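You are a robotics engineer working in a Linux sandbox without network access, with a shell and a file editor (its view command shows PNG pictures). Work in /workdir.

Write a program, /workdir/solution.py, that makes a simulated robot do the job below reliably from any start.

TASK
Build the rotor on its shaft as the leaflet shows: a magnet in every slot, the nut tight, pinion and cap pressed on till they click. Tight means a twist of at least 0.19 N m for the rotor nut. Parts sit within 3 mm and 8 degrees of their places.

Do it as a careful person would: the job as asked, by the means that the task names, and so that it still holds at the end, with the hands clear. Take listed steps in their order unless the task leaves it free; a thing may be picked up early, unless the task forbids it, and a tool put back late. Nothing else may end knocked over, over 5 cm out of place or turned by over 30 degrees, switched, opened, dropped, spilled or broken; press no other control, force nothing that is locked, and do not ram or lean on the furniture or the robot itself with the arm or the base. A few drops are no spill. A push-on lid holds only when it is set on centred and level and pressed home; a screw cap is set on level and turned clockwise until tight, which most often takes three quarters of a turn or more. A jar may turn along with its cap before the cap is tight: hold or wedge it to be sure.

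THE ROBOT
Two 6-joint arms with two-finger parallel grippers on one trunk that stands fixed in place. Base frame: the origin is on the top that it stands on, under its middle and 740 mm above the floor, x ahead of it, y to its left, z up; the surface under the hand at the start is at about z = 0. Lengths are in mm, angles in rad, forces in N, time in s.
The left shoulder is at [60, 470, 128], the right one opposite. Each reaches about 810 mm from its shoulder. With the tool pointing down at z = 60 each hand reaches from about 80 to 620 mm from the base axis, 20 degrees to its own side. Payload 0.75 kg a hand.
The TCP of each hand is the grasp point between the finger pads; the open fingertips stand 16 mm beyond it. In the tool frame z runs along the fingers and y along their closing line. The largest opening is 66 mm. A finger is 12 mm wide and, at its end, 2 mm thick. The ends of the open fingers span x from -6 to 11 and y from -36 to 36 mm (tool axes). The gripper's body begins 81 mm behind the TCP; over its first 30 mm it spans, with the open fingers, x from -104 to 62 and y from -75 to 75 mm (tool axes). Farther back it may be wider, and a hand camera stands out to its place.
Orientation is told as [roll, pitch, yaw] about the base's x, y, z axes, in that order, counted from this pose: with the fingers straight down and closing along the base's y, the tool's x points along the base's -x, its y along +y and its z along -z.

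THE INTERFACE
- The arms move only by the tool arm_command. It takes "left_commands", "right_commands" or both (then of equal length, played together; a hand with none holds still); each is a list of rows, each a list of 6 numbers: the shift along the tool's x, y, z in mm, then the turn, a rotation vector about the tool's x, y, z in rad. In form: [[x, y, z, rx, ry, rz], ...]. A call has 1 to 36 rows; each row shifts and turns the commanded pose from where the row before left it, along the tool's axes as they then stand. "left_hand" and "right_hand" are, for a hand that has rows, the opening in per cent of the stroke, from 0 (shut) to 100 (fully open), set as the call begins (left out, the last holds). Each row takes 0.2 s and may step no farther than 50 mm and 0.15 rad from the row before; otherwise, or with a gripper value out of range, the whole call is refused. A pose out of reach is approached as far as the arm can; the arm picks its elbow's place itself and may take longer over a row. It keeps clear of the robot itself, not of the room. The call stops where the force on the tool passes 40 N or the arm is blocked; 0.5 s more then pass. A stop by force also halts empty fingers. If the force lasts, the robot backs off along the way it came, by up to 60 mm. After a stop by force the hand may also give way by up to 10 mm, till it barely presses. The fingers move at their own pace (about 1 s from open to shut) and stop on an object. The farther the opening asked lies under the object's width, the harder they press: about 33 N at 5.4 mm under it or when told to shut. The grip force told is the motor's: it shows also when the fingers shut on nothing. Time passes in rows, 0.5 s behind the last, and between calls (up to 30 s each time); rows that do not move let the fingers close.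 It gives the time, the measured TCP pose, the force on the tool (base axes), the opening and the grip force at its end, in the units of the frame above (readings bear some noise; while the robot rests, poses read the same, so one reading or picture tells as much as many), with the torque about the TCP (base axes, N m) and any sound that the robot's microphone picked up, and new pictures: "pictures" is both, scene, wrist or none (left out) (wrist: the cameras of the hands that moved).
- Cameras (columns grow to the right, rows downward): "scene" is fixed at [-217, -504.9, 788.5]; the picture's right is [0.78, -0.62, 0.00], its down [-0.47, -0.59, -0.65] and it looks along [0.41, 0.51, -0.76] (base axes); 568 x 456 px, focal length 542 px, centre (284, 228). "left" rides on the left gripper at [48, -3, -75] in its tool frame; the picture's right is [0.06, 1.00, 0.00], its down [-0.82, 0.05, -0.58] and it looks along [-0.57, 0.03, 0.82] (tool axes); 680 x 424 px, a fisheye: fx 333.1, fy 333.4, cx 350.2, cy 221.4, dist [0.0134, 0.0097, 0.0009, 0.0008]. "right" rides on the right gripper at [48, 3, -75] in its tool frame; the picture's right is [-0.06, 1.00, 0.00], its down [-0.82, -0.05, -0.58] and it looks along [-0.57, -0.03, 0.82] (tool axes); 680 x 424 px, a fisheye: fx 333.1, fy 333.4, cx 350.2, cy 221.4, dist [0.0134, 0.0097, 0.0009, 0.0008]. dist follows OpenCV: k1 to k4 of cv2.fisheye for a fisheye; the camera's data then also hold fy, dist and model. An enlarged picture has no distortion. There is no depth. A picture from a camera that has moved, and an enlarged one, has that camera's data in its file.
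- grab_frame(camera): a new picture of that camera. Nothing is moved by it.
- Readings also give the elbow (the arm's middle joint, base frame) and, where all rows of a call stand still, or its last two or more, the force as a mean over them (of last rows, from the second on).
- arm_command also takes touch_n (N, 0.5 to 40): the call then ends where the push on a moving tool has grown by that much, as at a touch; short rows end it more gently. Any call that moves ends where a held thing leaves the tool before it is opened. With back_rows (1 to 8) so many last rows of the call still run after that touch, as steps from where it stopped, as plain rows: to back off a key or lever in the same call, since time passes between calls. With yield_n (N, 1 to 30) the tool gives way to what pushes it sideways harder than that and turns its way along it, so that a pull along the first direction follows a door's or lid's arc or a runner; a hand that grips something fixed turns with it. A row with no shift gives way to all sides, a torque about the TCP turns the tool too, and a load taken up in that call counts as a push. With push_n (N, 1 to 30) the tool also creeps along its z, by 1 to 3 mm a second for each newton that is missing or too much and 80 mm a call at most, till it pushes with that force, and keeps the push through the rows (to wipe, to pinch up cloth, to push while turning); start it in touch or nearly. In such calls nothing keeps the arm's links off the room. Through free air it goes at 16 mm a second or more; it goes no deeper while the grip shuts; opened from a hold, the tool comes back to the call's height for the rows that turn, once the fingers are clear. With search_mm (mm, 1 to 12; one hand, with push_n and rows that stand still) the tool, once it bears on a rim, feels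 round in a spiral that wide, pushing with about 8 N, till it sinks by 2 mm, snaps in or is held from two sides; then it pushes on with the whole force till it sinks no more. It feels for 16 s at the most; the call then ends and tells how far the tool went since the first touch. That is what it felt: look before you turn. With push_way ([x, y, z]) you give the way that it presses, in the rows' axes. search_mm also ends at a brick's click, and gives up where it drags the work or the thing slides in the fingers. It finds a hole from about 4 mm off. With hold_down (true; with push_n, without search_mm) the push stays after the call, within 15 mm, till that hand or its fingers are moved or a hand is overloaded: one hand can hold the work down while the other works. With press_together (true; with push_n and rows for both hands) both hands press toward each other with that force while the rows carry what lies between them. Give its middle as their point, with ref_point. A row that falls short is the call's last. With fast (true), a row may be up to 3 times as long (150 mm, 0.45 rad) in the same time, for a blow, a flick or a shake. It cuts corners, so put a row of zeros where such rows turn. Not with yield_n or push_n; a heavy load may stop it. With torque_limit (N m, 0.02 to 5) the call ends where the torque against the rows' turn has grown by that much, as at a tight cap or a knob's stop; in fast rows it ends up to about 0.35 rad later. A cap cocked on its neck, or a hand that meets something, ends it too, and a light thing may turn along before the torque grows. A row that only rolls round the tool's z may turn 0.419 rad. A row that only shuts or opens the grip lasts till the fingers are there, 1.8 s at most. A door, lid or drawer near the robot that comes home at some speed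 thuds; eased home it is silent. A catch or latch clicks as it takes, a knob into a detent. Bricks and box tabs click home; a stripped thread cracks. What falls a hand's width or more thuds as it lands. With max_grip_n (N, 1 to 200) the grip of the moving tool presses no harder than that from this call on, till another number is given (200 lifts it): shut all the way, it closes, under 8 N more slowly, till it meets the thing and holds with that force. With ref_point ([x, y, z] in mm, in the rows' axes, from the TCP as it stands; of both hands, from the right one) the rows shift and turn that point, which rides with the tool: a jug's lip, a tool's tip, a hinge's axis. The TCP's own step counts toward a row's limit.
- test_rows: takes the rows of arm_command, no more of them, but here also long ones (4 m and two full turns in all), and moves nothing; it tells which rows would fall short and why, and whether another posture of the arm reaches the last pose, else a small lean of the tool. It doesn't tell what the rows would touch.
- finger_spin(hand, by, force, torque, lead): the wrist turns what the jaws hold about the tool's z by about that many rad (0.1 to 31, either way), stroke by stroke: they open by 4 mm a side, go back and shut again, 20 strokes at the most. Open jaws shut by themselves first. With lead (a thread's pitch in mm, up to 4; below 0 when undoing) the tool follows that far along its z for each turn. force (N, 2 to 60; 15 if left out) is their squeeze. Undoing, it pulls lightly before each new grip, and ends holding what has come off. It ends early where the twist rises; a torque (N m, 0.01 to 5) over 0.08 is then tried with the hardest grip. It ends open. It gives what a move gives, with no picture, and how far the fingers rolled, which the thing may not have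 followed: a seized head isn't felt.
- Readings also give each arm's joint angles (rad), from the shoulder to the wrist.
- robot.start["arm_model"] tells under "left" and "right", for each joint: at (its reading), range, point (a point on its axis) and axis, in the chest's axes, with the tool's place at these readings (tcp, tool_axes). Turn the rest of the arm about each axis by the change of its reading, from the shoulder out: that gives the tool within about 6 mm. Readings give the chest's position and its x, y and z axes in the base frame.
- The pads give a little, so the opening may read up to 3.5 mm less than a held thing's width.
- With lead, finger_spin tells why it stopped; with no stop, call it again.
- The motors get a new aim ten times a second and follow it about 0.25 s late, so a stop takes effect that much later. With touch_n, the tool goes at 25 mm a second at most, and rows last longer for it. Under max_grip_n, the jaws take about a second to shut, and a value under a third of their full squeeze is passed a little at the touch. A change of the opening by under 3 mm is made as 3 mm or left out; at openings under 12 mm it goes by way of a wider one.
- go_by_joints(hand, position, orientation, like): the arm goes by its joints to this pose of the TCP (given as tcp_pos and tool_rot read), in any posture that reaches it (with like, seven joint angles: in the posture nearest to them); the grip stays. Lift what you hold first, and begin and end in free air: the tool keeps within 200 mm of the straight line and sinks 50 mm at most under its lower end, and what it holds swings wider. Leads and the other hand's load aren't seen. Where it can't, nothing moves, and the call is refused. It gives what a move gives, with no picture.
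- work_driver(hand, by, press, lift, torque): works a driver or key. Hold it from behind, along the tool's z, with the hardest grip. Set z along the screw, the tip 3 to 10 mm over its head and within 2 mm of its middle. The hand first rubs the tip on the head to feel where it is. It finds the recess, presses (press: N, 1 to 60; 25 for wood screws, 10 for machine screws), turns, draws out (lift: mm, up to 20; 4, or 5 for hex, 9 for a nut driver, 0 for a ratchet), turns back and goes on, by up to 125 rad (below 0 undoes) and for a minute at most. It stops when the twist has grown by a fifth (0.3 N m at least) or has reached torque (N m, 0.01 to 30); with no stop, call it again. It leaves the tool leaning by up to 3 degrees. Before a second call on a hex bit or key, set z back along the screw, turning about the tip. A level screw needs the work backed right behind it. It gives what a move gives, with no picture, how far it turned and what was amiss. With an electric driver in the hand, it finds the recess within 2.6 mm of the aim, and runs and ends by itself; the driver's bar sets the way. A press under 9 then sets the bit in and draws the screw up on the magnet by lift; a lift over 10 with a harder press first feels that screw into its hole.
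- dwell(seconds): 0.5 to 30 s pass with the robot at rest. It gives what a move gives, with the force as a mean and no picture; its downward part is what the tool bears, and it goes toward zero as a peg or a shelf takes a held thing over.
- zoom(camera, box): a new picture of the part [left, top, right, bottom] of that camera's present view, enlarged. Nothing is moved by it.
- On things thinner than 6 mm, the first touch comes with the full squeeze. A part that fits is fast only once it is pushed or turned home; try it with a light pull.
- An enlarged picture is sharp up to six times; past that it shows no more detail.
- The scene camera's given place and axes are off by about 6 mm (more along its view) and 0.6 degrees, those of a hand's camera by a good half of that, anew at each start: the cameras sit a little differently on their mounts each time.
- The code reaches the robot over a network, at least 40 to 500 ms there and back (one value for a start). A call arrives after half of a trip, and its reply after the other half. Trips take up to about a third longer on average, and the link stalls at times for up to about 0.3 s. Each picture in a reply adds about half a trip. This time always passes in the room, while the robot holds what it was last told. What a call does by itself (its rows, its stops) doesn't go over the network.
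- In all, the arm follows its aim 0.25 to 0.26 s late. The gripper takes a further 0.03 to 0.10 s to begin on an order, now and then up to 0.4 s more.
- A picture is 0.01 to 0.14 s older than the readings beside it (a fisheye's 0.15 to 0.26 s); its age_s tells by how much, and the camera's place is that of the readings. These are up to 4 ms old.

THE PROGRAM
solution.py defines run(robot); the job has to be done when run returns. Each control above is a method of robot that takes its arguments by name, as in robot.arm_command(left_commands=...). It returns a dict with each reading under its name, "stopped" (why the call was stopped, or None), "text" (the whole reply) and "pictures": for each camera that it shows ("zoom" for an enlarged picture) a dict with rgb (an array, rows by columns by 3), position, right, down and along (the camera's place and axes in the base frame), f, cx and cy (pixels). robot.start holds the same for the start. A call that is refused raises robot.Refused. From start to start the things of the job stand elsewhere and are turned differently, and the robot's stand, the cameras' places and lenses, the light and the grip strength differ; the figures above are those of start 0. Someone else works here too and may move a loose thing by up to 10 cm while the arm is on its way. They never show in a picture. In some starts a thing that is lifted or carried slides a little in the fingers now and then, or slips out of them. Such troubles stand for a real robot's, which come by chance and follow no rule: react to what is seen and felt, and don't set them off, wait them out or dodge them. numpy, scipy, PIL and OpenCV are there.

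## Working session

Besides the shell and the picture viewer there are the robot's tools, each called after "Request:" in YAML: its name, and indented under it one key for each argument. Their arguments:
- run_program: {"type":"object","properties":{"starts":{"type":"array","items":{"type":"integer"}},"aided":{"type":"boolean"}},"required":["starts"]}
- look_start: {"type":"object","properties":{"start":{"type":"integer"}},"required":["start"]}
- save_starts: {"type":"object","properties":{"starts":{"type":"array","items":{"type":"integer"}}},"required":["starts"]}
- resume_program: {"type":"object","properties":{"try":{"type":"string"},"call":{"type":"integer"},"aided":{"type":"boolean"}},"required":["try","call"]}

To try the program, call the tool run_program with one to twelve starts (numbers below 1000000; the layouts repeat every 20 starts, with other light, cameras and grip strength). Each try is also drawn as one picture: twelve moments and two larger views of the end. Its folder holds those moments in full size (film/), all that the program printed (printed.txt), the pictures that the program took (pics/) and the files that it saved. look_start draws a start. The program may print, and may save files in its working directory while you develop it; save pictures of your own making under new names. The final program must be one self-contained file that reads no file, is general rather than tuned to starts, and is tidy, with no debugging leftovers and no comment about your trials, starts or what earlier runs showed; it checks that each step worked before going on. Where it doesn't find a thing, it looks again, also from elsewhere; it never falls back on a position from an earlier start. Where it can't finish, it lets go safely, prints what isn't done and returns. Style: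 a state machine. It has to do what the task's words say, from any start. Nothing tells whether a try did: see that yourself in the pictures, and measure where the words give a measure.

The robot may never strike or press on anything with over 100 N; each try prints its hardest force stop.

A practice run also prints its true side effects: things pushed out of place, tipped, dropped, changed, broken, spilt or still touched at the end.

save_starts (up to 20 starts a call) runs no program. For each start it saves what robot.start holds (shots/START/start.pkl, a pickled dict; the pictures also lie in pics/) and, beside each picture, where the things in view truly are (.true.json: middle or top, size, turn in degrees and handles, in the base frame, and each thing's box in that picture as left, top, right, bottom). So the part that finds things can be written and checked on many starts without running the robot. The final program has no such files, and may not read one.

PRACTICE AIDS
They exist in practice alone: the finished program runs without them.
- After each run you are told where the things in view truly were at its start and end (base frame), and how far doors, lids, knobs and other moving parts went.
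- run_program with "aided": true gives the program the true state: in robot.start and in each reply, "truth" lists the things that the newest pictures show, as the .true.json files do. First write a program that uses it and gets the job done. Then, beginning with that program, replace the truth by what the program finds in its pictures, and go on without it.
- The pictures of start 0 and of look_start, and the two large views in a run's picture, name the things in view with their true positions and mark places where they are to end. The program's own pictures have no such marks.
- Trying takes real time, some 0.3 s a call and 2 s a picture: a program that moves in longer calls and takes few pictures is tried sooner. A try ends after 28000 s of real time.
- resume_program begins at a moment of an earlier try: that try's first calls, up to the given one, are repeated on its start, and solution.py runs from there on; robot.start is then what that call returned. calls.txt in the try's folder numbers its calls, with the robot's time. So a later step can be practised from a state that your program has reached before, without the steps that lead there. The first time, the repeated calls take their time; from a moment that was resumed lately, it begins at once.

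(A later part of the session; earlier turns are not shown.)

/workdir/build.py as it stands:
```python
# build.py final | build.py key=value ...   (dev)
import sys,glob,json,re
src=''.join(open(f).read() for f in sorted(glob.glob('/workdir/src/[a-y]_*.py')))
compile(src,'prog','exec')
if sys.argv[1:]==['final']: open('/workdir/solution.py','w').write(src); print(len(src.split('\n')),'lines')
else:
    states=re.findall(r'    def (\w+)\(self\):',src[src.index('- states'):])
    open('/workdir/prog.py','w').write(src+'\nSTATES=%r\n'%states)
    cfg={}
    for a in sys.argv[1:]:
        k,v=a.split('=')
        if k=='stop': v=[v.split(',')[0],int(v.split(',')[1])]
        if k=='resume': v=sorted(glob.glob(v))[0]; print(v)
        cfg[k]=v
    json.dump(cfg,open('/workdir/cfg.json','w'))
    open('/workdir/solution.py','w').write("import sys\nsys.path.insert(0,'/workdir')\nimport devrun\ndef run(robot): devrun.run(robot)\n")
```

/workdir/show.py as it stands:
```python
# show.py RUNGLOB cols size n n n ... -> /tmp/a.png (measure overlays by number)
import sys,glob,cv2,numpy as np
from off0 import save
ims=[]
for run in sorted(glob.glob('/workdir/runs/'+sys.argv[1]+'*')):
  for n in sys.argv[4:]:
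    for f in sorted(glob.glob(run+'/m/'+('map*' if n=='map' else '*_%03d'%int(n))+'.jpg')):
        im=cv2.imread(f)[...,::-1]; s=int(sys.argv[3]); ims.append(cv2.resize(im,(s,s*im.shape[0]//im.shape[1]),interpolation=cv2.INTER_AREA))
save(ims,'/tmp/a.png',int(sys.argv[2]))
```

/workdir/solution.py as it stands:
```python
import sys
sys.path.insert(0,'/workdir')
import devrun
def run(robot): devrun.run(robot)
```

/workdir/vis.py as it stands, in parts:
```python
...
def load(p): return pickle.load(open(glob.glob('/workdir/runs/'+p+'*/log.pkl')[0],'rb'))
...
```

```bash
cd /workdir && cat runs/015_start0/out.txt | cut -c1-220
```

```text
   0    0.0 PREPARE 0 ring
   2    6.5    mv l 20 way [-1 -1  1  0  1 -1] miss [-1 -2 -2 -1  2  3] [-0.2  0.5  1. ] 
   4   12.4    mv r 15 way [-1 -1  1 -1  1 -1] miss [ 0  0 -4  1  1  2] [0.2 0.3 1.1] 
   5   12.4   see 001 r hand r10 q1.00 v1.00 s1 hand[ 0.  0. -0.  0.  0. -0.] own[-0.  -0.  -0.   0.   0.1 -0. ]
   6   16.3    mv r 8 way [ 1  1  1 -1 -1  1] miss [-4  1  1  5 -4 -2] [ 0.   0.7 -0.6] 
   8   19.3    mv r 5 way [ 1  1 -1  1  1  1] miss [-1 -1  3  3 -1  2] [-0.3 -0.3 -0.3] 
  10   22.9    mv r 7 way [ 1  1 -1  1  1  1] miss [-3  1  3  5  0  1] [ 0.  -0.4 -1. ] 
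  12   25.7    mv r 4 way [-1 -1  1  1 -1 -1] miss [ 0  2 -2 -2 -1 -3] [ 0.6  0.5 -0.2] 
  14   29.1    mv r 5 way [-1 -1  1  1 -1  1] miss [ 1  2 -1  0 -1  2] [-0.1  0.5 -0.3] 
  15   29.1   see 002 r fixture r59 q0.80 v1.00 s3 hand[ -7.6  -0.3  -1.5  -1.6 -44.1  12.7] own[ 0.   0.   0.4 -0.1 -0.2  0.1]
  16   35.4    mv r 18 way [ 1  1 -1  1  1  1] miss [ 1 -3  3  2 -1 -3] [-1.1 -0.4  0.2] 
  17   35.4   see 003 r fixture r59 q0.87 v1.00 s0 hand[-0.9 -0.3 -0.4 -0.2 -0.6 -1.1] own[ 0.  0.  0. -0. -0.  0.]
  19   47.0    mv r 35 way [ 0  1 -1 -1  0 -1] miss [ 0  5 -5 -7  1  5] [ 1.8  0.6 -0.5] 
  20   47.0   see 004 r fixture r59 q0.87 v1.00 s0 hand[-0.   0.1 -0.2 -1.8  0.9  0.4] own[ 0. -0.  0.  0. -0.  0.]
  21   53.1    mv r 18 way [ 0 -1  0  1  1  1] miss [ 2  0  3 -1 -3 -1] [-0.6  0.2 -0.6] 
  22   53.1   see 005 r fixture r59 q0.81 v1.00 s0 hand[ 0.2  0.1  0.3 -0.6  0.4  0.1] own[ 0.  0. -0. -0.  0.  0.]
  23   59.0    mv r 15 way [-1 -1 -1 -1  1 -1] miss [ 0 -4  1  0 -2  1] [-0.3 -0.2  0.6] 
  24   59.0   see 006 l hand r10 q0.99 v1.00 s3 hand[-0. -0.  0.  0. -0.  0.] own[ 0.   0.  -0.  -0.1  0.1  0.1]
  25   62.9    mv l 8 way [ 1  1  1 -1 -1  1] miss [-3  0 -1  2  0 -1] [ 0.2 -0.1  0.2] 
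  27   65.9    mv l 5 way [ 1  1 -1  1  1  1] miss [ 1 -1  2  1 -1  3] [-0.7  0.3 -0.2] 
  29   69.4    mv l 7 way [ 1  1 -1  1  1  1] miss [ 0  1 -3  1  3  0] [-0.1 -0.   0.3] 
  31   72.2    mv l 4 way [-1 -1  1  1 -1 -1] miss [ 2  1 -3 -3 -2  4] [ 0.1 -1.   0.3] 
  33   76.0    mv l 7 way [ 1  1 -1  1  1  1] miss [ 0 -8  9  2 -5 -2] [-0.5  0.8  1.4] 
  34   76.0   see 007 l fixture r59 q0.82 v1.00 s5 hand[  2.7  11.3   2.4 -63.6  20.  -21.1] own[ 0.1 -0.   0.8 -0.5  0.1 -0.8]
  35   81.9    mv l 18 way [ 1  1 -1 -1  1  1] miss [ 0  5 -7  1  4 -1] [ 0.1 -0.4 -0.6] 
  36   81.9   see 008 l fixture r59 q0.85 v1.00 s0 hand[-0.3 -0.3 -0.5 -2.2  1.5  1.1] own[ 0. -0. -0. -0. -0. -0.]
  38   93.5    mv l 35 way [ 0  0  0  0  0 -1] miss [ 0 -7 14 -3 -8 -1] [ 0.5  1.2 -0.2] 
  39   93.5   see 009 l fixture r59 q0.87 v1.00 s0 hand[-0.4 -0.3  0.5  0.5  0.1 -0.4] own[ 0.  0.  0. -0.  0.  0.]
  40   99.7    mv l 18 way [ 0  1 -1  1  1  1] miss [-1  9 -8  1  4 -1] [ 0.2 -0.7 -2.3] 
  41   99.7   see 010 l fixture r59 q0.85 v1.00 s1 hand[-0.5 -0.4 -0.3  0.7  1.2  1. ] own[ 0. -0.  0. -0. -0. -0.]
  41   99.7 Traceback (most recent call last):
  File "/workdir/devrun.py", line 85, in run
    else: P.Job(R).run()
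          ~~~~~~~~~~~~^^
  File "/workdir/prog.py", line 849, in run
    state = getattr(self, state)()
  File "/workdir/devrun.py", line 68, in g
    Pk(open('ck/%04d_%s_%d.pkl'%(R.n,name,s.done),'wb')).dump((name,s))
    ~~~~~~~~~~~~~~~~~~~~~~~~~~~~~~~~~~~~~~~~~~~~~~~~~~~~~~~~~^^^^^^^^^^
_pickle.PicklingError: Can't pickle <class 'prog.Fit'>: it's not the same object as prog.Fit
```

```bash
cd /workdir && sed -i '/self.last_fit = /d' src/e_eye.py && python3 build.py stop=choose,4 moves=1
```

```text
(no output)
```

Request:
run_program:
  starts: [0]

```text
start 0: the program ran to its end; ended at 130 s after 51 calls; force stops 0; side effects: none; picture: runs/016_start0/film.png
truly, at the start (base frame, mm): brass end ring middle [183.0, 150.0, 4.0], turned -164.0 degrees; brass end ring middle [61.0, 237.0, 4.0], turned 163.0 degrees; slotted rotor core middle [183.0, 59.0, 10.0], turned 154.0 degrees; slotted rotor core middle [212.0, 240.0, 10.0], turned -141.0 degrees; rotor magnet middle [44.0, -91.0, 16.0], turned -92.0 degrees; rotor magnet middle [43.0, -127.0, 16.0], turned -92.0 degrees; rotor magnet middle [42.0, -163.0, 16.0], turned -92.0 degrees; rotor magnet middle [41.0, -199.0, 16.0], turned -92.0 degrees; rotor magnet middle [40.0, -235.0, 16.0], turned -92.0 degrees; rotor magnet middle [38.0, -271.0, 16.0], turned -92.0 degrees; rotor magnet middle [110.0, -93.0, 16.0], turned -92.0 degrees; rotor magnet middle [109.0, -129.0, 16.0], turned -92.0 degrees; rotor magnet middle [108.0, -165.0, 16.0], turned -92.0 degrees; rotor magnet middle [107.0, -201.0, 16.0], turned -92.0 degrees; rotor magnet middle [106.0, -237.0, 16.0], turned -92.0 degrees; rotor magnet middle [104.0, -273.0, 16.0], turned -92.0 degrees
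truly, at the end (base frame, mm): brass end ring middle [186.0, 66.0, 24.0], turned -151.0 degrees; brass end ring middle [61.0, 237.0, 4.0], turned 163.0 degrees; slotted rotor core middle [183.0, 59.0, 10.0], turned 154.0 degrees; slotted rotor core middle [212.0, 240.0, 10.0], turned -141.0 degrees; rotor magnet middle [44.0, -91.0, 16.0], turned -92.0 degrees; rotor magnet middle [43.0, -127.0, 16.0], turned -92.0 degrees; rotor magnet middle [42.0, -163.0, 16.0], turned -92.0 degrees; rotor magnet middle [41.0, -199.0, 16.0], turned -92.0 degrees; rotor magnet middle [40.0, -235.0, 16.0], turned -92.0 degrees; rotor magnet middle [38.0, -271.0, 16.0], turned -92.0 degrees; rotor magnet middle [110.0, -93.0, 16.0], turned -92.0 degrees; rotor magnet middle [109.0, -129.0, 16.0], turned -92.0 degrees; rotor magnet middle [108.0, -165.0, 16.0], turned -92.0 degrees; rotor magnet middle [107.0, -201.0, 16.0], turned -92.0 degrees; rotor magnet middle [106.0, -237.0, 16.0], turned -92.0 degrees; rotor magnet middle [104.0, -273.0, 16.0], turned -92.0 degrees
crash Trouble('the left arm was stopped')
```

```bash
cd /workdir && sed -n '/CHOOSE/,$p' runs/016_start0/out.txt | cut -c1-200 | sed 's/  */ /g'
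```

```text
 41 99.3 CHOOSE 0 ring
 41 99.3 FIND 0 ring
 42 106.5 mv l 20 way [-1 1 1 0 -1 -1] miss [ 1 -4 -2 -1 2 5] [ 0.2 -0.5 1.9] 
 43 106.5 see 011 l bench r28 q1.00 v1.00 s0 hand[ 0.1 0.1 0.1 -0. -0.4 -0. ] own[ 2. 0.2 -0. 0. 0. -2871.5]
 45 116.3 mv l 27 way [-1 1 1 0 -1 -1] miss [ 2 -4 0 -2 2 6] [-0.4 0. 1.5] 
 46 116.3 see 012 l bench r28 q1.00 v1.00 s0 hand[-0.1 -0. -0.1 0.2 -0.1 -0.3] own[ 0.3 0.6 0. -0. 0. -1.5]
 46 116.3 PICK 0 ring
 47 120.5 mv l 8 way [ 0 1 1 0 -1 0] miss [-3 -3 1 4 -1 -4] [ 0.5 -0.1 0.8] 
 49 124.8 mv l 5 way [ 0 -1 -1 0 1 0] miss [-1 5 1 1 -4 1] [ 0.1 0.3 -2. ] 
 50 124.8 see 013 l hand r28 q0.95 v0.87 s1 hand[ 0. 0. -0. 0. -0. -0.] own[ 0.3 0.1 -1. 0.4 -2.6 -0. ]
 50 124.8 CARRY 0 ring
 51 130.0 TEXT arm_command stopped in row 17 (left hand): the held thing left the tool; the commanded pose is now the measured one heard: thud | stopped in row 17 (left hand): the held thing left 
 51 130.0 mv l 21 way [ 0 -1 1 0 -1 -1] miss [ -11 -325 534 0 -204 98] [-22.6 87.4 -6.4] SHORT
 51 130.0 TROUBLE the left arm was stopped
 51 130.0 Traceback (most recent call last):
 File "/workdir/devrun.py", line 85, in run
 else: P.Job(R).run()
 ~~~~~~~~~~~~^^
 File "/workdir/prog.py", line 848, in run
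 state = getattr(self, state)()
 File "/workdir/devrun.py", line 71, in g
 try: return f(s)
 ~^^^
 File "/workdir/prog.py", line 1099, in carry
 self.travel(self.hand_over_seat(HOVER + 8, self.fit, self.held, self.part.shape.radius + 8))
 ~~~~~~~~~~~^^^^^^^^^^^^^^^^^^^^^^^^^^^^^^^^^^^^^^^^^^^^^^^^^^^^^^^^^^^^^^^^^^^^^^^^^^^^^^^^^
 File "/workdir/prog.py", line 939, in travel
 self.arm.travel(goal, self.safe_height(), self.posts(), **options)
 ~~~~~~~~~~~~~~~^^^^^^^^^^^^^^^^^^^^^^^^^^^^^^^^^^^^^^^^^^^^^^^^^^^
 File "/workdir/prog.py", line 764, in travel
 self.move(best[1] + down, **options)
 ~~~~~~~~~^^^^^^^^^^^^^^^^^^^^^^^^^^^
 File "/workdir/prog.py", line 743, in move
 raise Trouble("the %s arm was stopped" % self.side)
prog.Trouble: the left arm was stopped
```

```bash
cd /workdir && python3 show.py 016 4 480 11 12 13 && python3 - <<'E'
import pickle
L=pickle.load(open('runs/016_start0/log.pkl','rb'))
for n,name,k,r in L:
    if n>=47 and name=='arm_command': print(n,r['left_width'],r['left_gripper_force'],r['left_tcp_pos'],r['left_wrist_force'],len(k['left_commands']))
print(L[-2][3]['text'][:400]); print(L[-2][2]['left_commands'][8:18])
E
```

```text
47 66.1 0.0 [183.9, 144.2, 17.3] [0.2, 2.0, -1.5] 12
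48 54.9 33.0 [184.0, 144.2, 17.3] [1.3, 0.0, -0.7] 1
49 54.9 32.5 [184.8, 144.6, 40.3] [0.9, -2.2, -3.9] 9
51 0.0 21.7 [213.9, 23.1, 150.4] [-2.0, 7.3, -3.3] 27
clock: 130.0
left_tcp_pos: [213.9, 23.1, 150.4]
left_tool_rot: [-0.031, -0.053, 0.609]
left_wrist_force: [-2.0, 7.3, -3.3]
left_ft_torque: [-0.24, -0.01, -0.03]
left_width: 0.0
left_gripper_force: 21.7
left_joint angles: [1.264, 0.398, 0.0, 1.278, -0.059, 1.45, 1.878]
left_elbow: [112.0, 307.2, 381.1]
right_tcp_pos: [219.0, -386.2, 281.1]
right_tool_rot: [0.042, 0.018, 1.576]
right_wrist_force: [0
[[4.6, -7.7, 0.1, 0.0005, 0.0001, 0.0118], [5.3, -9.1, 0.1, 0.0006, 0.0001, 0.0139], [6.2, -11.0, 0.0, 0.0008, 0.0002, 0.0166], [7.1, -12.9, 0.2, 0.0008, 0.0002, 0.0195], [8.7, -14.4, 0.1, -0.0011, 0.0054, 0.0207], [7.9, -16.0, 0.1, 0.001, 0.0004, 0.0237], [7.7, -16.7, 0.1, 0.001, 0.0005, 0.0244], [7.1, -16.3, 0.1, 0.0009, 0.0005, 0.0238], [6.2, -15.4, 0.2, 0.0009, 0.0005, 0.0221], [5.2, -13.7, 0.1, 0.0008, 0.0005, 0.0196]]
```

View /tmp/a.png

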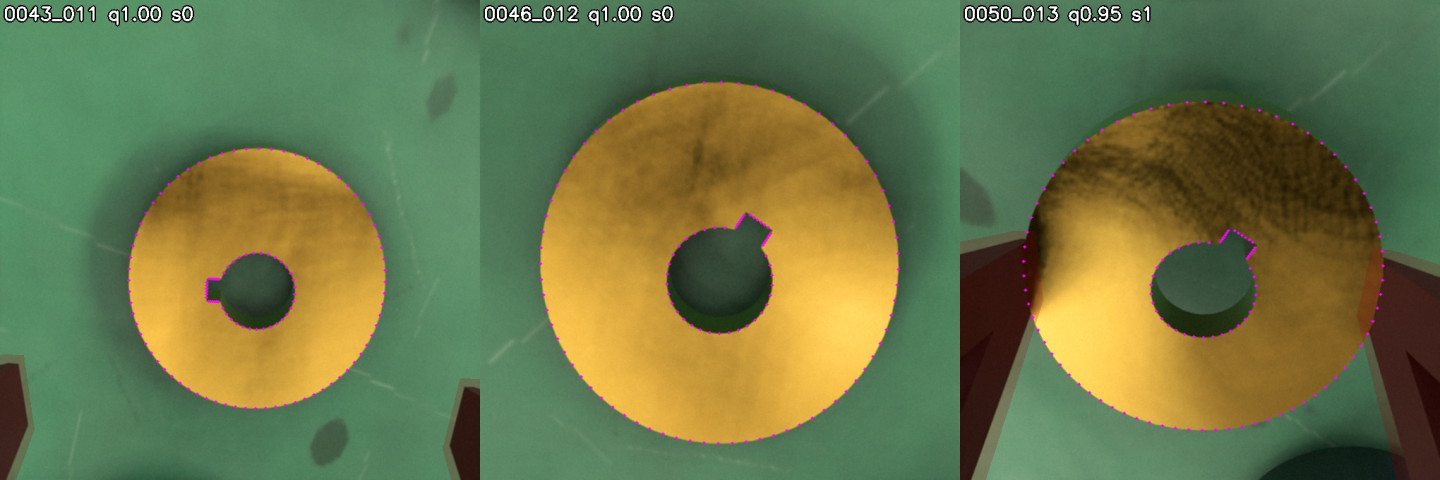

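```bash
cd /workdir && python3 build.py stop=choose,4 moves=1
```

```text
(no output)
```

Request:
run_program:
  starts: [1,2,3,4]

```text
start 1: the program ran to its end; ended at 36 s after 21 calls; force stops 0; side effects: none; picture: runs/017_start1/film.png
truly, at the start (base frame, mm): brass end ring middle [40.0, 95.0, 4.0], turned -160.0 degrees; brass end ring middle [41.0, 322.0, 4.0], turned 154.0 degrees; slotted rotor core middle [153.0, 143.0, 10.0], turned -172.0 degrees; slotted rotor core middle [251.0, 319.0, 10.0], turned -179.0 degrees; rotor magnet middle [63.0, -90.0, 16.0], turned -81.0 degrees; rotor magnet middle [68.0, -126.0, 16.0], turned -81.0 degrees; rotor magnet middle [73.0, -161.0, 16.0], turned -81.0 degrees; rotor magnet middle [79.0, -197.0, 16.0], turned -81.0 degrees; rotor magnet middle [84.0, -233.0, 16.0], turned -81.0 degrees; rotor magnet middle [89.0, -268.0, 16.0], turned -81.0 degrees; rotor magnet middle [128.0, -80.0, 16.0], turned -81.0 degrees; rotor magnet middle [133.0, -116.0, 16.0], turned -81.0 degrees; rotor magnet middle [138.0, -152.0, 16.0], turned -81.0 degrees; rotor magnet middle [144.0, -187.0, 16.0], turned -81.0 degrees; rotor magnet middle [149.0, -223.0, 16.0], turned -81.0 degrees; rotor magnet middle [154.0, -259.0, 16.0], turned -81.0 degrees
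truly, at the end (base frame, mm): brass end ring middle [40.0, 95.0, 4.0], turned -160.0 degrees; brass end ring middle [41.0, 322.0, 4.0], turned 154.0 degrees; slotted rotor core middle [153.0, 143.0, 10.0], turned -172.0 degrees; slotted rotor core middle [251.0, 319.0, 10.0], turned -179.0 degrees; rotor magnet middle [63.0, -90.0, 16.0], turned -81.0 degrees; rotor magnet middle [68.0, -126.0, 16.0], turned -81.0 degrees; rotor magnet middle [73.0, -161.0, 16.0], turned -81.0 degrees; rotor magnet middle [79.0, -197.0, 16.0], turned -81.0 degrees; rotor magnet middle [84.0, -233.0, 16.0], turned -81.0 degrees; rotor magnet middle [89.0, -268.0, 16.0], turned -81.0 degrees; rotor magnet middle [128.0, -80.0, 16.0], turned -81.0 degrees; rotor magnet middle [133.0, -116.0, 16.0], turned -81.0 degrees; rotor magnet middle [138.0, -152.0, 16.0], turned -81.0 degrees; rotor magnet middle [144.0, -187.0, 16.0], turned -81.0 degrees; rotor magnet middle [149.0, -223.0, 16.0], turned -81.0 degrees; rotor magnet middle [154.0, -259.0, 16.0], turned -81.0 degrees
crash Trouble('the fixture is not to be found')

start 2: the program ran to its end; ended at 172 s after 81 calls; force stops 0; side effects: ipm core is still touched; picture: runs/017_start2/film.png
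truly, at the start (base frame, mm): brass end ring middle [16.0, 126.0, 4.0], turned -161.0 degrees; brass end ring middle [83.0, 298.0, 4.0], turned 138.0 degrees; slotted rotor core middle [178.0, 178.0, 10.0], turned 161.0 degrees; slotted rotor core middle [177.0, 312.0, 10.0], turned 176.0 degrees; rotor magnet middle [118.0, -85.0, 16.0], turned -103.0 degrees; rotor magnet middle [110.0, -120.0, 16.0], turned -103.0 degrees; rotor magnet middle [102.0, -155.0, 16.0], turned -103.0 degrees; rotor magnet middle [94.0, -190.0, 16.0], turned -103.0 degrees; rotor magnet middle [86.0, -225.0, 16.0], turned -103.0 degrees; rotor magnet middle [78.0, -261.0, 16.0], turned -103.0 degrees; rotor magnet middle [182.0, -100.0, 16.0], turned -103.0 degrees; rotor magnet middle [174.0, -135.0, 16.0], turned -103.0 degrees; rotor magnet middle [166.0, -170.0, 16.0], turned -103.0 degrees; rotor magnet middle [158.0, -205.0, 16.0], turned -103.0 degrees; rotor magnet middle [150.0, -240.0, 16.0], turned -103.0 degrees; rotor magnet middle [142.0, -275.0, 16.0], turned -103.0 degrees
truly, at the end (base frame, mm): brass end ring middle [201.0, 39.0, 50.0], turned -180.0 degrees; brass end ring middle [83.0, 298.0, 4.0], turned 138.0 degrees; slotted rotor core middle [201.0, 39.0, 123.0], turned -180.0 degrees; slotted rotor core middle [177.0, 312.0, 10.0], turned 176.0 degrees; rotor magnet middle [118.0, -85.0, 16.0], turned -103.0 degrees; rotor magnet middle [110.0, -120.0, 16.0], turned -103.0 degrees; rotor magnet middle [102.0, -155.0, 16.0], turned -103.0 degrees; rotor magnet middle [94.0, -190.0, 16.0], turned -103.0 degrees; rotor magnet middle [86.0, -225.0, 16.0], turned -103.0 degrees; rotor magnet middle [78.0, -261.0, 16.0], turned -103.0 degrees; rotor magnet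 middle [182.0, -100.0, 16.0], turned -103.0 degrees; rotor magnet middle [174.0, -135.0, 16.0], turned -103.0 degrees; rotor magnet middle [166.0, -170.0, 16.0], turned -103.0 degrees; rotor magnet middle [158.0, -205.0, 16.0], turned -103.0 degrees; rotor magnet middle [150.0, -240.0, 16.0], turned -103.0 degrees; rotor magnet middle [142.0, -275.0, 16.0], turned -103.0 degrees
crash Trouble('the core does not enter')

start 3: the program ran to its end; ended at 181 s after 83 calls; force stops 0; side effects: ipm core is still touched; picture: runs/017_start3/film.png
truly, at the start (base frame, mm): brass end ring middle [45.0, 106.0, 4.0], turned -130.0 degrees; brass end ring middle [18.0, 242.0, 4.0], turned 160.0 degrees; slotted rotor core middle [183.0, 148.0, 10.0], turned -176.0 degrees; slotted rotor core middle [200.0, 276.0, 10.0], turned -129.0 degrees; rotor magnet middle [23.0, -92.0, 16.0], turned -93.0 degrees; rotor magnet middle [21.0, -127.0, 16.0], turned -93.0 degrees; rotor magnet middle [19.0, -163.0, 16.0], turned -93.0 degrees; rotor magnet middle [17.0, -199.0, 16.0], turned -93.0 degrees; rotor magnet middle [15.0, -235.0, 16.0], turned -93.0 degrees; rotor magnet middle [13.0, -271.0, 16.0], turned -93.0 degrees; rotor magnet middle [89.0, -95.0, 16.0], turned -93.0 degrees; rotor magnet middle [87.0, -131.0, 16.0], turned -93.0 degrees; rotor magnet middle [85.0, -167.0, 16.0], turned -93.0 degrees; rotor magnet middle [83.0, -203.0, 16.0], turned -93.0 degrees; rotor magnet middle [81.0, -239.0, 16.0], turned -93.0 degrees; rotor magnet middle [79.0, -275.0, 16.0], turned -93.0 degrees
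truly, at the end (base frame, mm): brass end ring middle [45.0, 106.0, 4.0], turned -130.0 degrees; brass end ring middle [200.0, 39.0, 50.0], turned -180.0 degrees; slotted rotor core middle [200.0, 39.0, 123.0], turned 180.0 degrees; slotted rotor core middle [200.0, 276.0, 10.0], turned -129.0 degrees; rotor magnet middle [23.0, -92.0, 16.0], turned -93.0 degrees; rotor magnet middle [21.0, -127.0, 16.0], turned -93.0 degrees; rotor magnet middle [19.0, -163.0, 16.0], turned -93.0 degrees; rotor magnet middle [17.0, -199.0, 16.0], turned -93.0 degrees; rotor magnet middle [15.0, -235.0, 16.0], turned -93.0 degrees; rotor magnet middle [13.0, -271.0, 16.0], turned -93.0 degrees; rotor magnet middle [89.0, -95.0, 16.0], turned -93.0 degrees; rotor magnet middle [87.0, -131.0, 16.0], turned -93.0 degrees; rotor magnet middle [85.0, -167.0, 16.0], turned -93.0 degrees; rotor magnet middle [83.0, -203.0, 16.0], turned -93.0 degrees; rotor magnet middle [81.0, -239.0, 16.0], turned -93.0 degrees; rotor magnet middle [79.0, -275.0, 16.0], turned -93.0 degrees
crash Trouble('the core does not enter')

start 4: the program ran to its end; ended at 250 s after 105 calls; force stops 0; side effects: ipm magnet is still touched; picture: runs/017_start4/film.png
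truly, at the start (base frame, mm): brass end ring middle [99.0, 107.0, 4.0], turned -178.0 degrees; brass end ring middle [61.0, 265.0, 4.0], turned 163.0 degrees; slotted rotor core middle [198.0, 203.0, 10.0], turned -167.0 degrees; slotted rotor core middle [178.0, 293.0, 10.0], turned -173.0 degrees; rotor magnet middle [113.0, -47.0, 16.0], turned -97.0 degrees; rotor magnet middle [108.0, -83.0, 16.0], turned -97.0 degrees; rotor magnet middle [104.0, -119.0, 16.0], turned -97.0 degrees; rotor magnet middle [100.0, -154.0, 16.0], turned -97.0 degrees; rotor magnet middle [95.0, -190.0, 16.0], turned -97.0 degrees; rotor magnet middle [91.0, -226.0, 16.0], turned -97.0 degrees; rotor magnet middle [178.0, -55.0, 16.0], turned -97.0 degrees; rotor magnet middle [174.0, -91.0, 16.0], turned -97.0 degrees; rotor magnet middle [170.0, -127.0, 16.0], turned -97.0 degrees; rotor magnet middle [165.0, -162.0, 16.0], turned -97.0 degrees; rotor magnet middle [161.0, -198.0, 16.0], turned -97.0 degrees; rotor magnet middle [157.0, -234.0, 16.0], turned -97.0 degrees
truly, at the end (base frame, mm): brass end ring middle [200.0, 39.0, 50.0], turned -180.0 degrees; brass end ring middle [61.0, 265.0, 4.0], turned 163.0 degrees; slotted rotor core middle [171.0, 141.0, 10.0], turned -167.0 degrees; slotted rotor core middle [199.0, 40.0, 64.0], turned 180.0 degrees; rotor magnet middle [113.0, -47.0, 16.0], turned -97.0 degrees; rotor magnet middle [108.0, -83.0, 16.0], turned -97.0 degrees; rotor magnet middle [104.0, -119.0, 16.0], turned -97.0 degrees; rotor magnet middle [100.0, -155.0, 16.0], turned -97.0 degrees; rotor magnet middle [179.0, 26.0, 89.0], turned -150.0 degrees; rotor magnet middle [91.0, -226.0, 16.0], turned -97.0 degrees; rotor magnet middle [178.0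, -55.0, 16.0], turned -97.0 degrees; rotor magnet middle [174.0, -91.0, 16.0], turned -97.0 degrees; rotor magnet middle [170.0, -127.0, 16.0], turned -97.0 degrees; rotor magnet middle [165.0, -162.0, 16.0], turned -97.0 degrees; rotor magnet middle [161.0, -198.0, 16.0], turned -97.0 degrees; rotor magnet middle [157.0, -234.0, 16.0], turned -97.0 degrees
crash Trouble('the core does not show on the shaft')
```

```bash
cd /workdir && for d in runs/017*; do echo $d; sed -n '/CHOOSE/,$p' $d/out.txt | grep -v ' mv \|^ *File\|^  *[~^]\|self\.\|FIND\|CHOOSE\|RELEASE' | cut -c1-170 | sed 's/  */ /g' | head -24; done
```

```text
runs/017_start1
runs/017_start2
 43 102.8 see 011 l bench r28 q1.00 v1.00 s1 hand[-0.7 -0.2 1.3 -0.9 -1.8 -0.9] own[ -4.1 3.4 -0. -0.4 -0.5 -2796.4]
 43 102.8 PICK 0 ring
 48 112.3 see 012 l hand r28 q1.00 v0.88 s0 hand[ 0. 0. -0. -0. -0. -0.] own[ 0.4 0.1 -0.5 -1.5 1.8 4.9]
 48 112.3 CARRY 0 ring
 50 117.5 see 013 l fixture r59 q0.82 v0.66 s2 hand[ 0.3 1.8 -1.7 1.8 -0.5 0.8] own[ 0. 0. -0. -0. -0. -0.]
 51 117.5 see 014 l hand r28 q1.00 v0.88 s0 hand[-0. 0. -0. -0. 0. -0.] own[-0. 0. -0. -0.3 0.1 -0.1]
 51 117.5 ENTER 0 ring
 57 127.3 see 015 l fixture r59 q1.00 v0.36 s0 hand[ 0.2 -0.4 0.1 -0.6 -0.3 0. ] own[-0. -0. -0. -0. 0. 0.]
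 58 129.9 = miss [ 0.28 -0.16]
 58 129.9 = sunk 4.222
 58 129.9 LOWER 0 ring
 59 134.4 = short 0.769
 60 135.4 INSPECT 0 ring
 62 137.5 see 016 l fixture r28 q0.95 v1.00 s1 hand[-0.3 -0.5 0.2 -1.9 0.6 -0.3] own[ 0. -0.1 0.9 -0.8 -0.6 -1.6]
 62 137.5 = check [ 0.01 -0.11 0.89 -0. -0. -0. ]
 64 142.8 see 017 l bench r28 q1.00 v1.00 s1 hand[-0.2 -0.2 0.9 0.5 -0.1 0.1] own[ 2.4 -5.7 -0. -0.4 0.5 2801.8]
 64 142.8 PICK 1 core
 71 155.7 see 018 l hand r28 q0.96 v0.89 s0 hand[ 0. 0. -0. -0. 0. -0.] own[-0.3 0.1 -0.7 -3.1 1.4 7.9]
 71 155.7 CARRY 1 core
 73 160.1 see 019 l fixture r59 q1.00 v0.51 s3 hand[ 0.3 1.2 -1.3 0.3 -0.2 -0.9] own[-0. -0. 0. -0.1 -0. -0. ]
 74 160.1 see 020 l hand r28 q0.87 v0.89 s0 hand[-0. -0. 0. -0. 0. 0.] own[-0. -0. -0. -0.3 1.4 -0.1]
 74 160.1 ENTER 1 core
 77 165.1 see 021 l fixture r59 q1.00 v0.41 s0 hand[ 0. -0.5 0.3 -0.9 0.7 0.8] own[-0. -0. -0. -0. 0. -0.]
 80 168.9 see 022 l fixture r59 q1.00 v0.41 s1 hand[-0. -0.1 -0.2 -0. -0.1 -0.1] own[ 0. -0. 0. 0. 0. 0.]
runs/017_start3
 44 101.8 see 011 r bench r28 q0.17 v1.00 s1 FAIL
 47 114.3 see 012 l bench r28 q1.00 v1.00 s0 hand[-0. -0. -0. -0.7 1.3 -0.4] own[ -4.3 1. -0. 0.2 0.1 2796.1]
 47 114.3 PICK 0 ring
 52 123.8 see 013 l hand r28 q1.00 v0.87 s0 hand[ 0. 0. -0. 0. 0. 0.] own[-0.2 -0.1 -0.5 0.1 -1.8 -0.2]
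 52 123.8 CARRY 0 ring
 54 130.5 see 014 l fixture r59 q0.86 v0.63 s0 hand[-0.6 -0.5 0.2 -0.9 -0.7 0.3] own[-0. 0. 0. -0. 0. 0.]
 55 130.5 see 015 l hand r28 q0.88 v0.87 s0 hand[-0. -0. 0. 0. 0. 0.] own[-0. -0. 0. 0.1 1.5 -1.1]
 55 130.5 ENTER 0 ring
 65 146.3 see 016 l fixture r59 q0.94 v0.39 s0 hand[-0.2 -0.4 -0.2 -0.4 0.5 -0.1] own[ 0. 0. 0. -0. -0. 0.]
 66 148.8 = miss [ 0.17 -0.18]
 66 148.8 = sunk 4.222
 66 148.8 LOWER 0 ring
 67 153.2 = short 0.767
 68 154.2 INSPECT 0 ring
 70 156.2 see 017 l fixture r28 q1.00 v1.00 s2 hand[ 0.1 -0.8 -0.6 -2.6 0.4 -0.3] own[-0.1 0.1 0.2 -0.8 -0.4 0. ]
 70 156.2 = check [-0.07 0.12 0.23 -0. -0. 0. ]
 72 162.4 see 018 l bench r28 q1.00 v1.00 s1 hand[-0.7 0. 1.9 -0. 3.3 -0.9] own[ 1.9 1.7 -0. -0.2 -0.7 -3066.3]
 72 162.4 PICK 1 core
 76 170.0 see 019 l hand r28 q0.91 v0.89 s0 hand[ 0. -0. -0. 0. 0. 0.] own[-0. 0. -0.2 3.2 1.8 -4. ]
 76 170.0 CARRY 1 core
 78 174.1 see 020 l fixture r59 q0.92 v0.63 s3 hand[-0.9 -0.3 -1.9 -0.6 2.4 0.6] own[ 0. -0. -0. -0. -0. -0.]
 79 174.1 see 021 l hand r28 q0.88 v0.89 s0 hand[-0. 0. -0. 0. 0. -0.] own[-0. 0. -0. 0.4 1.1 0.2]
 79 174.1 ENTER 1 core
 82 178.6 see 022 l fixture r59 q0.97 v0.52 s0 hand[ 0.1 -0.1 0.2 -0.1 0. -0.5] own[ 0. 0. -0. -0. 0. 0.]
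runs/017_start4
 44 114.3 see 011 l bench r28 q1.00 v1.00 s0 hand[-0.1 0.8 1.3 3.3 1. -0.2] own[ -4.2 2.7 -0. -0.1 -0.1 -3057.1]
 44 114.3 PICK 0 ring
 49 124.9 see 012 l hand r28 q1.00 v0.88 s1 hand[-0. -0. 0. -0. -0. -0.] own[-1.4 0.1 0.2 -0.7 -9. 1.2]
 49 124.9 CARRY 0 ring
 51 129.5 see 013 l fixture r59 q0.84 v0.65 s3 hand[-1.5 2.2 -1.7 -0.8 0.5 0.2] own[-0. -0. -0. 0. -0. -0.]
 52 129.5 see 014 l hand r28 q0.84 v0.88 s0 hand[-0. -0. 0. -0. 0. -0.] own[-0. -0. 0. -0.6 1.7 0.5]
 52 129.5 ENTER 0 ring
 58 140.9 see 015 l fixture r59 q0.98 v0.35 s1 hand[ 0.2 -0.7 0.3 -0.3 0. 0.2] own[ 0. -0. -0. -0. -0. -0.]
 61 145.2 see 016 l fixture r59 q0.98 v0.34 s0 hand[-0.1 -0. 0. 0.2 0.3 0.1] own[ 0. -0. 0. -0. -0. 0.]
 67 155.3 see 017 l fixture r59 q0.99 v0.34 s1 hand[ 0.2 0.1 -0. 0.2 -0.2 -0.1] own[-0. -0. 0. -0. -0. -0.]
 68 158.4 = miss [-0.43 -0.47]
 68 158.4 = sunk 4.087
 68 158.4 LOWER 0 ring
 69 163.0 = short 0.821
 70 164.4 INSPECT 0 ring
 72 166.6 see 018 l fixture r28 q1.00 v1.00 s2 hand[-0.6 -0.7 -0.3 -1.3 -0.1 1.4] own[ 0.1 0.1 0.8 -1.7 0.1 0. ]
 72 166.6 = check [ 0.1 0.07 0.84 -0. 0. 0. ]
 74 172.6 see 019 l bench r28 q0.04 v1.00 s7 FAIL
 76 178.5 see 020 l bench r28 q1.00 v1.00 s0 hand[-0.9 0.3 1. 1.8 0.3 0.7] own[ -1.4 -4.9 0. 0.3 0.1 -3010.5]
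 76 178.5 PICK 1 core
 81 189.2 see 021 l hand r28 q0.90 v0.89 s1 hand[-0. 0. 0. -0. 0. -0.] own[-1.8 0. 0. -2.4 -1.3 0.6]
 81 189.2 CARRY 1 core
 83 195.4 see 022 l fixture r59 q0.94 v0.63 s1 hand[ 0.3 0.3 -0.9 2.8 -1. -1.4] own[-0. -0. -0. -0. 0. 0.]
 84 195.4 see 023 l hand r28 q0.89 v0.89 s0 hand[-0. 0. -0. 0. 0. 0.] own[-0. 0. -0. 0.4 0.7 0.4]
```

```bash
cd /workdir && cat > cl.sh <<'E'
#!/bin/bash
# cl.sh RUN from to : compact log
awk -v a=${2:-0} -v b=${3:-99999} '$1+0>=a && $1+0<=b && $1 ~ /^[0-9]+$/' runs/$1*/out.txt | grep -v "${X:- mv }\|FIND\|CHOOSE\|RELEASE\|Traceback" | sed 's/  */ /g; s/\. / /g; s/\.\]/]/g; s/-0 /0 /g; s/-0\]/0]/g; s/\[ /[/g' | cut -c1-${W:-190}
E
chmod +x cl.sh; ./cl.sh 017_start1; X=zzz ./cl.sh 017_start2 78; X=zzz ./cl.sh 017_start4 92; python3 show.py 017_start1 4 480 map 2 3; cp /tmp/a.png /tmp/b.png; ls runs/017_start4/m | tail -12 | grep jpg
```

```text
 0 0.0 PREPARE 0 ring
 5 12.2 see 001 r hand r10 q0.94 v1.00 s5 hand[0 0 0 0 0 0] own[0 0 0 0.1 0 0 ]
 15 27.4 see 002 r fixture r59 q0.22 v1.00 s4 FAIL
 17 30.2 see 003 r fixture r59 q0.11 v1.00 s1 FAIL
 19 32.6 see 004 r fixture r59 q0.18 v1.00 s2 FAIL
 21 35.5 see 005 r fixture r59 q0.17 v1.00 s1 FAIL
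 21 35.5 TROUBLE the fixture is not to be found
 78 167.1 mv l 1 way [0 0 1 0 -1 0] miss [0 0 0 1 -5 0] [0.4 -1 0.1] 
 79 168.9 mv l 1 way [0 0 1 0 1 0] miss [0 -2 3 0 -4 0] [0 -0.2 0.1] 
 80 168.9 see 022 l fixture r59 q1.00 v0.41 s1 hand[0 -0.1 -0.2 0 -0.1 -0.1] own[0 0 0 0 0 0]
 81 171.5 mv l 4 way [0 1 0 0 0 0] miss [0 -5 -3 1 3 -1] [-0.2 -0.3 3.3] 
 81 171.5 TROUBLE the core does not enter
 81 171.5 = miss [0.28 -0.23]
 81 171.5 = sunk 1.864
 92 213.6 INSPECT 1 core
 93 215.9 mv l 3 way [0 -1 -1 0 1 0] miss [0 10 -7 -1 5 -2] [0.5 -0.5 -2.5] 
 94 215.9 see 025 l fixture r28 q1.00 v1.00 s1 hand[-0.5 -0.3 0 0 0.6 0.9] own[0.1 0 0.7 3.1 0.4 -2.6]
 94 215.9 = check [0.09 -0.04 0.7 0 0 0 ]
 95 223.6 mv l 20 way [-1 -1 -1 1 1 1] miss [-1 -6 7 1 0 1] [-1.6 0.9 -1.1] 
 96 229.2 mv r 18 way [-1 1 1 0 -1 0] miss [6 -3 -1 0 -2 7] [-1.4 1.3 1 ] 
 97 229.2 see 026 r bench r10 q0.59 v1.00 s12 FAIL
 98 233.9 mv r 11 way [0 1 1 0 -1 0] miss [1 -2 -4 1 2 2] [-0.3 1.3 1.8] 
 99 233.9 see 027 r bench r10 q0.70 v1.00 s12 hand[9.3 0.9 9.7 0.6 -16.4 0 ] own[2 19.5 0.1 -0.1 0 5.1]
 99 233.9 PICK 2 magnet
 100 237.6 mv r 7 way [0 1 1 0 -1 0] miss [-1 0 -3 2 1 -6] [0.1 0.9 0.7] 
 102 241.4 mv r 4 way [0 -1 -1 0 1 0] miss [3 2 4 -1 0 2] [-0.9 -1.8 -1.7] 
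 103 241.4 see 028 r hand r10 q0.97 v0.73 s1 hand[0 0 0 0 0 0] own[1 0 1.3 0.1 -25.4 -1.6]
 103 241.4 CARRY 2 magnet
 104 249.1 mv r 24 way [0 1 1 0 -1 -1] miss [0 4 -7 0 5 -1] [0.1 0.6 0 ] 
 105 249.1 see 029 r fixture r28 q0.28 v0.37 s4 FAIL
 105 249.1 TROUBLE the core does not show on the shaft
0097_026.jpg
0099_027.jpg
0103_028.jpg
0105_029.jpg
map0013.jpg
map0022.jpg
map0032.jpg
map0041.jpg
```

View /tmp/b.png

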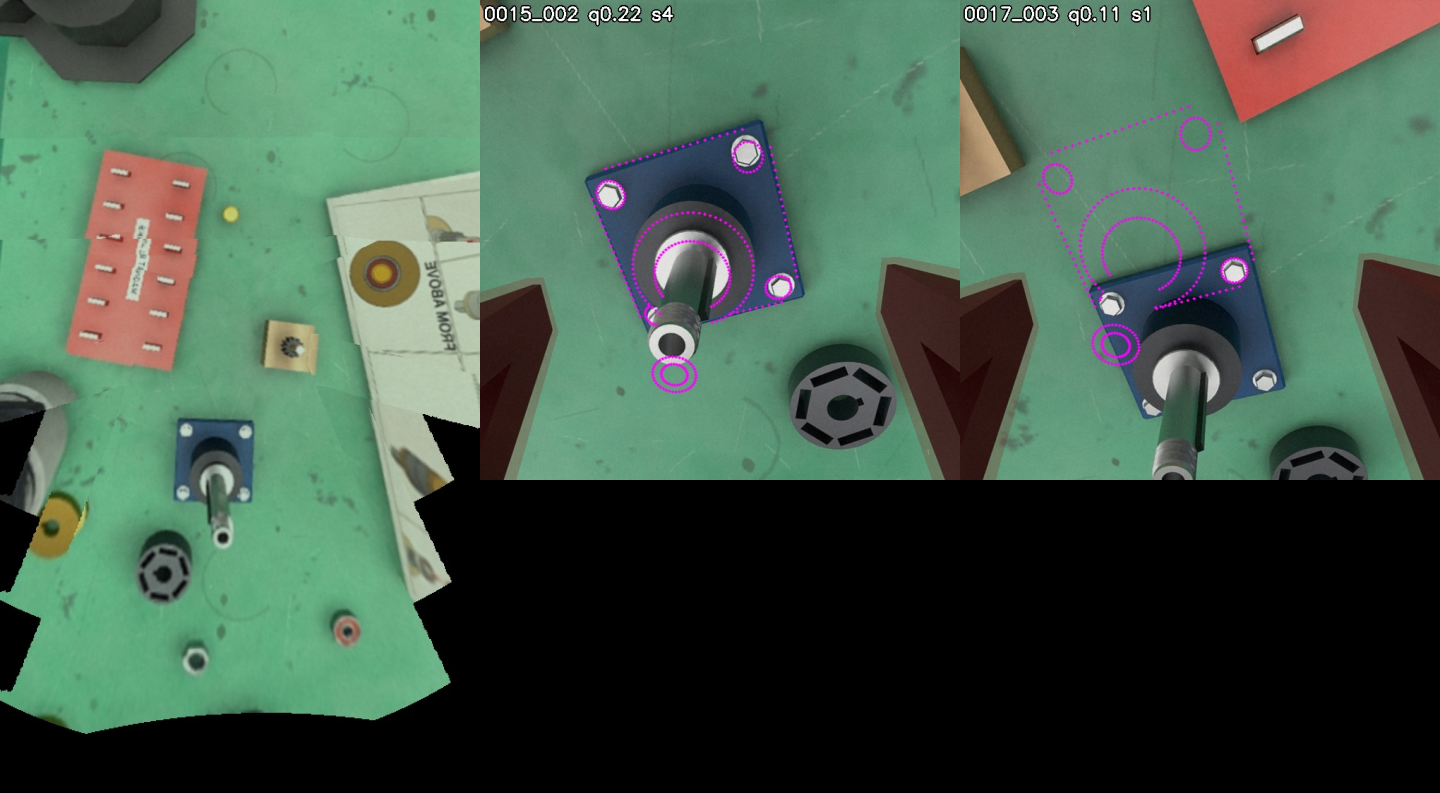

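```bash
cd /workdir && python3 show.py 017_start4 4 500 26 27 28 29
```

```text
(no output)
```

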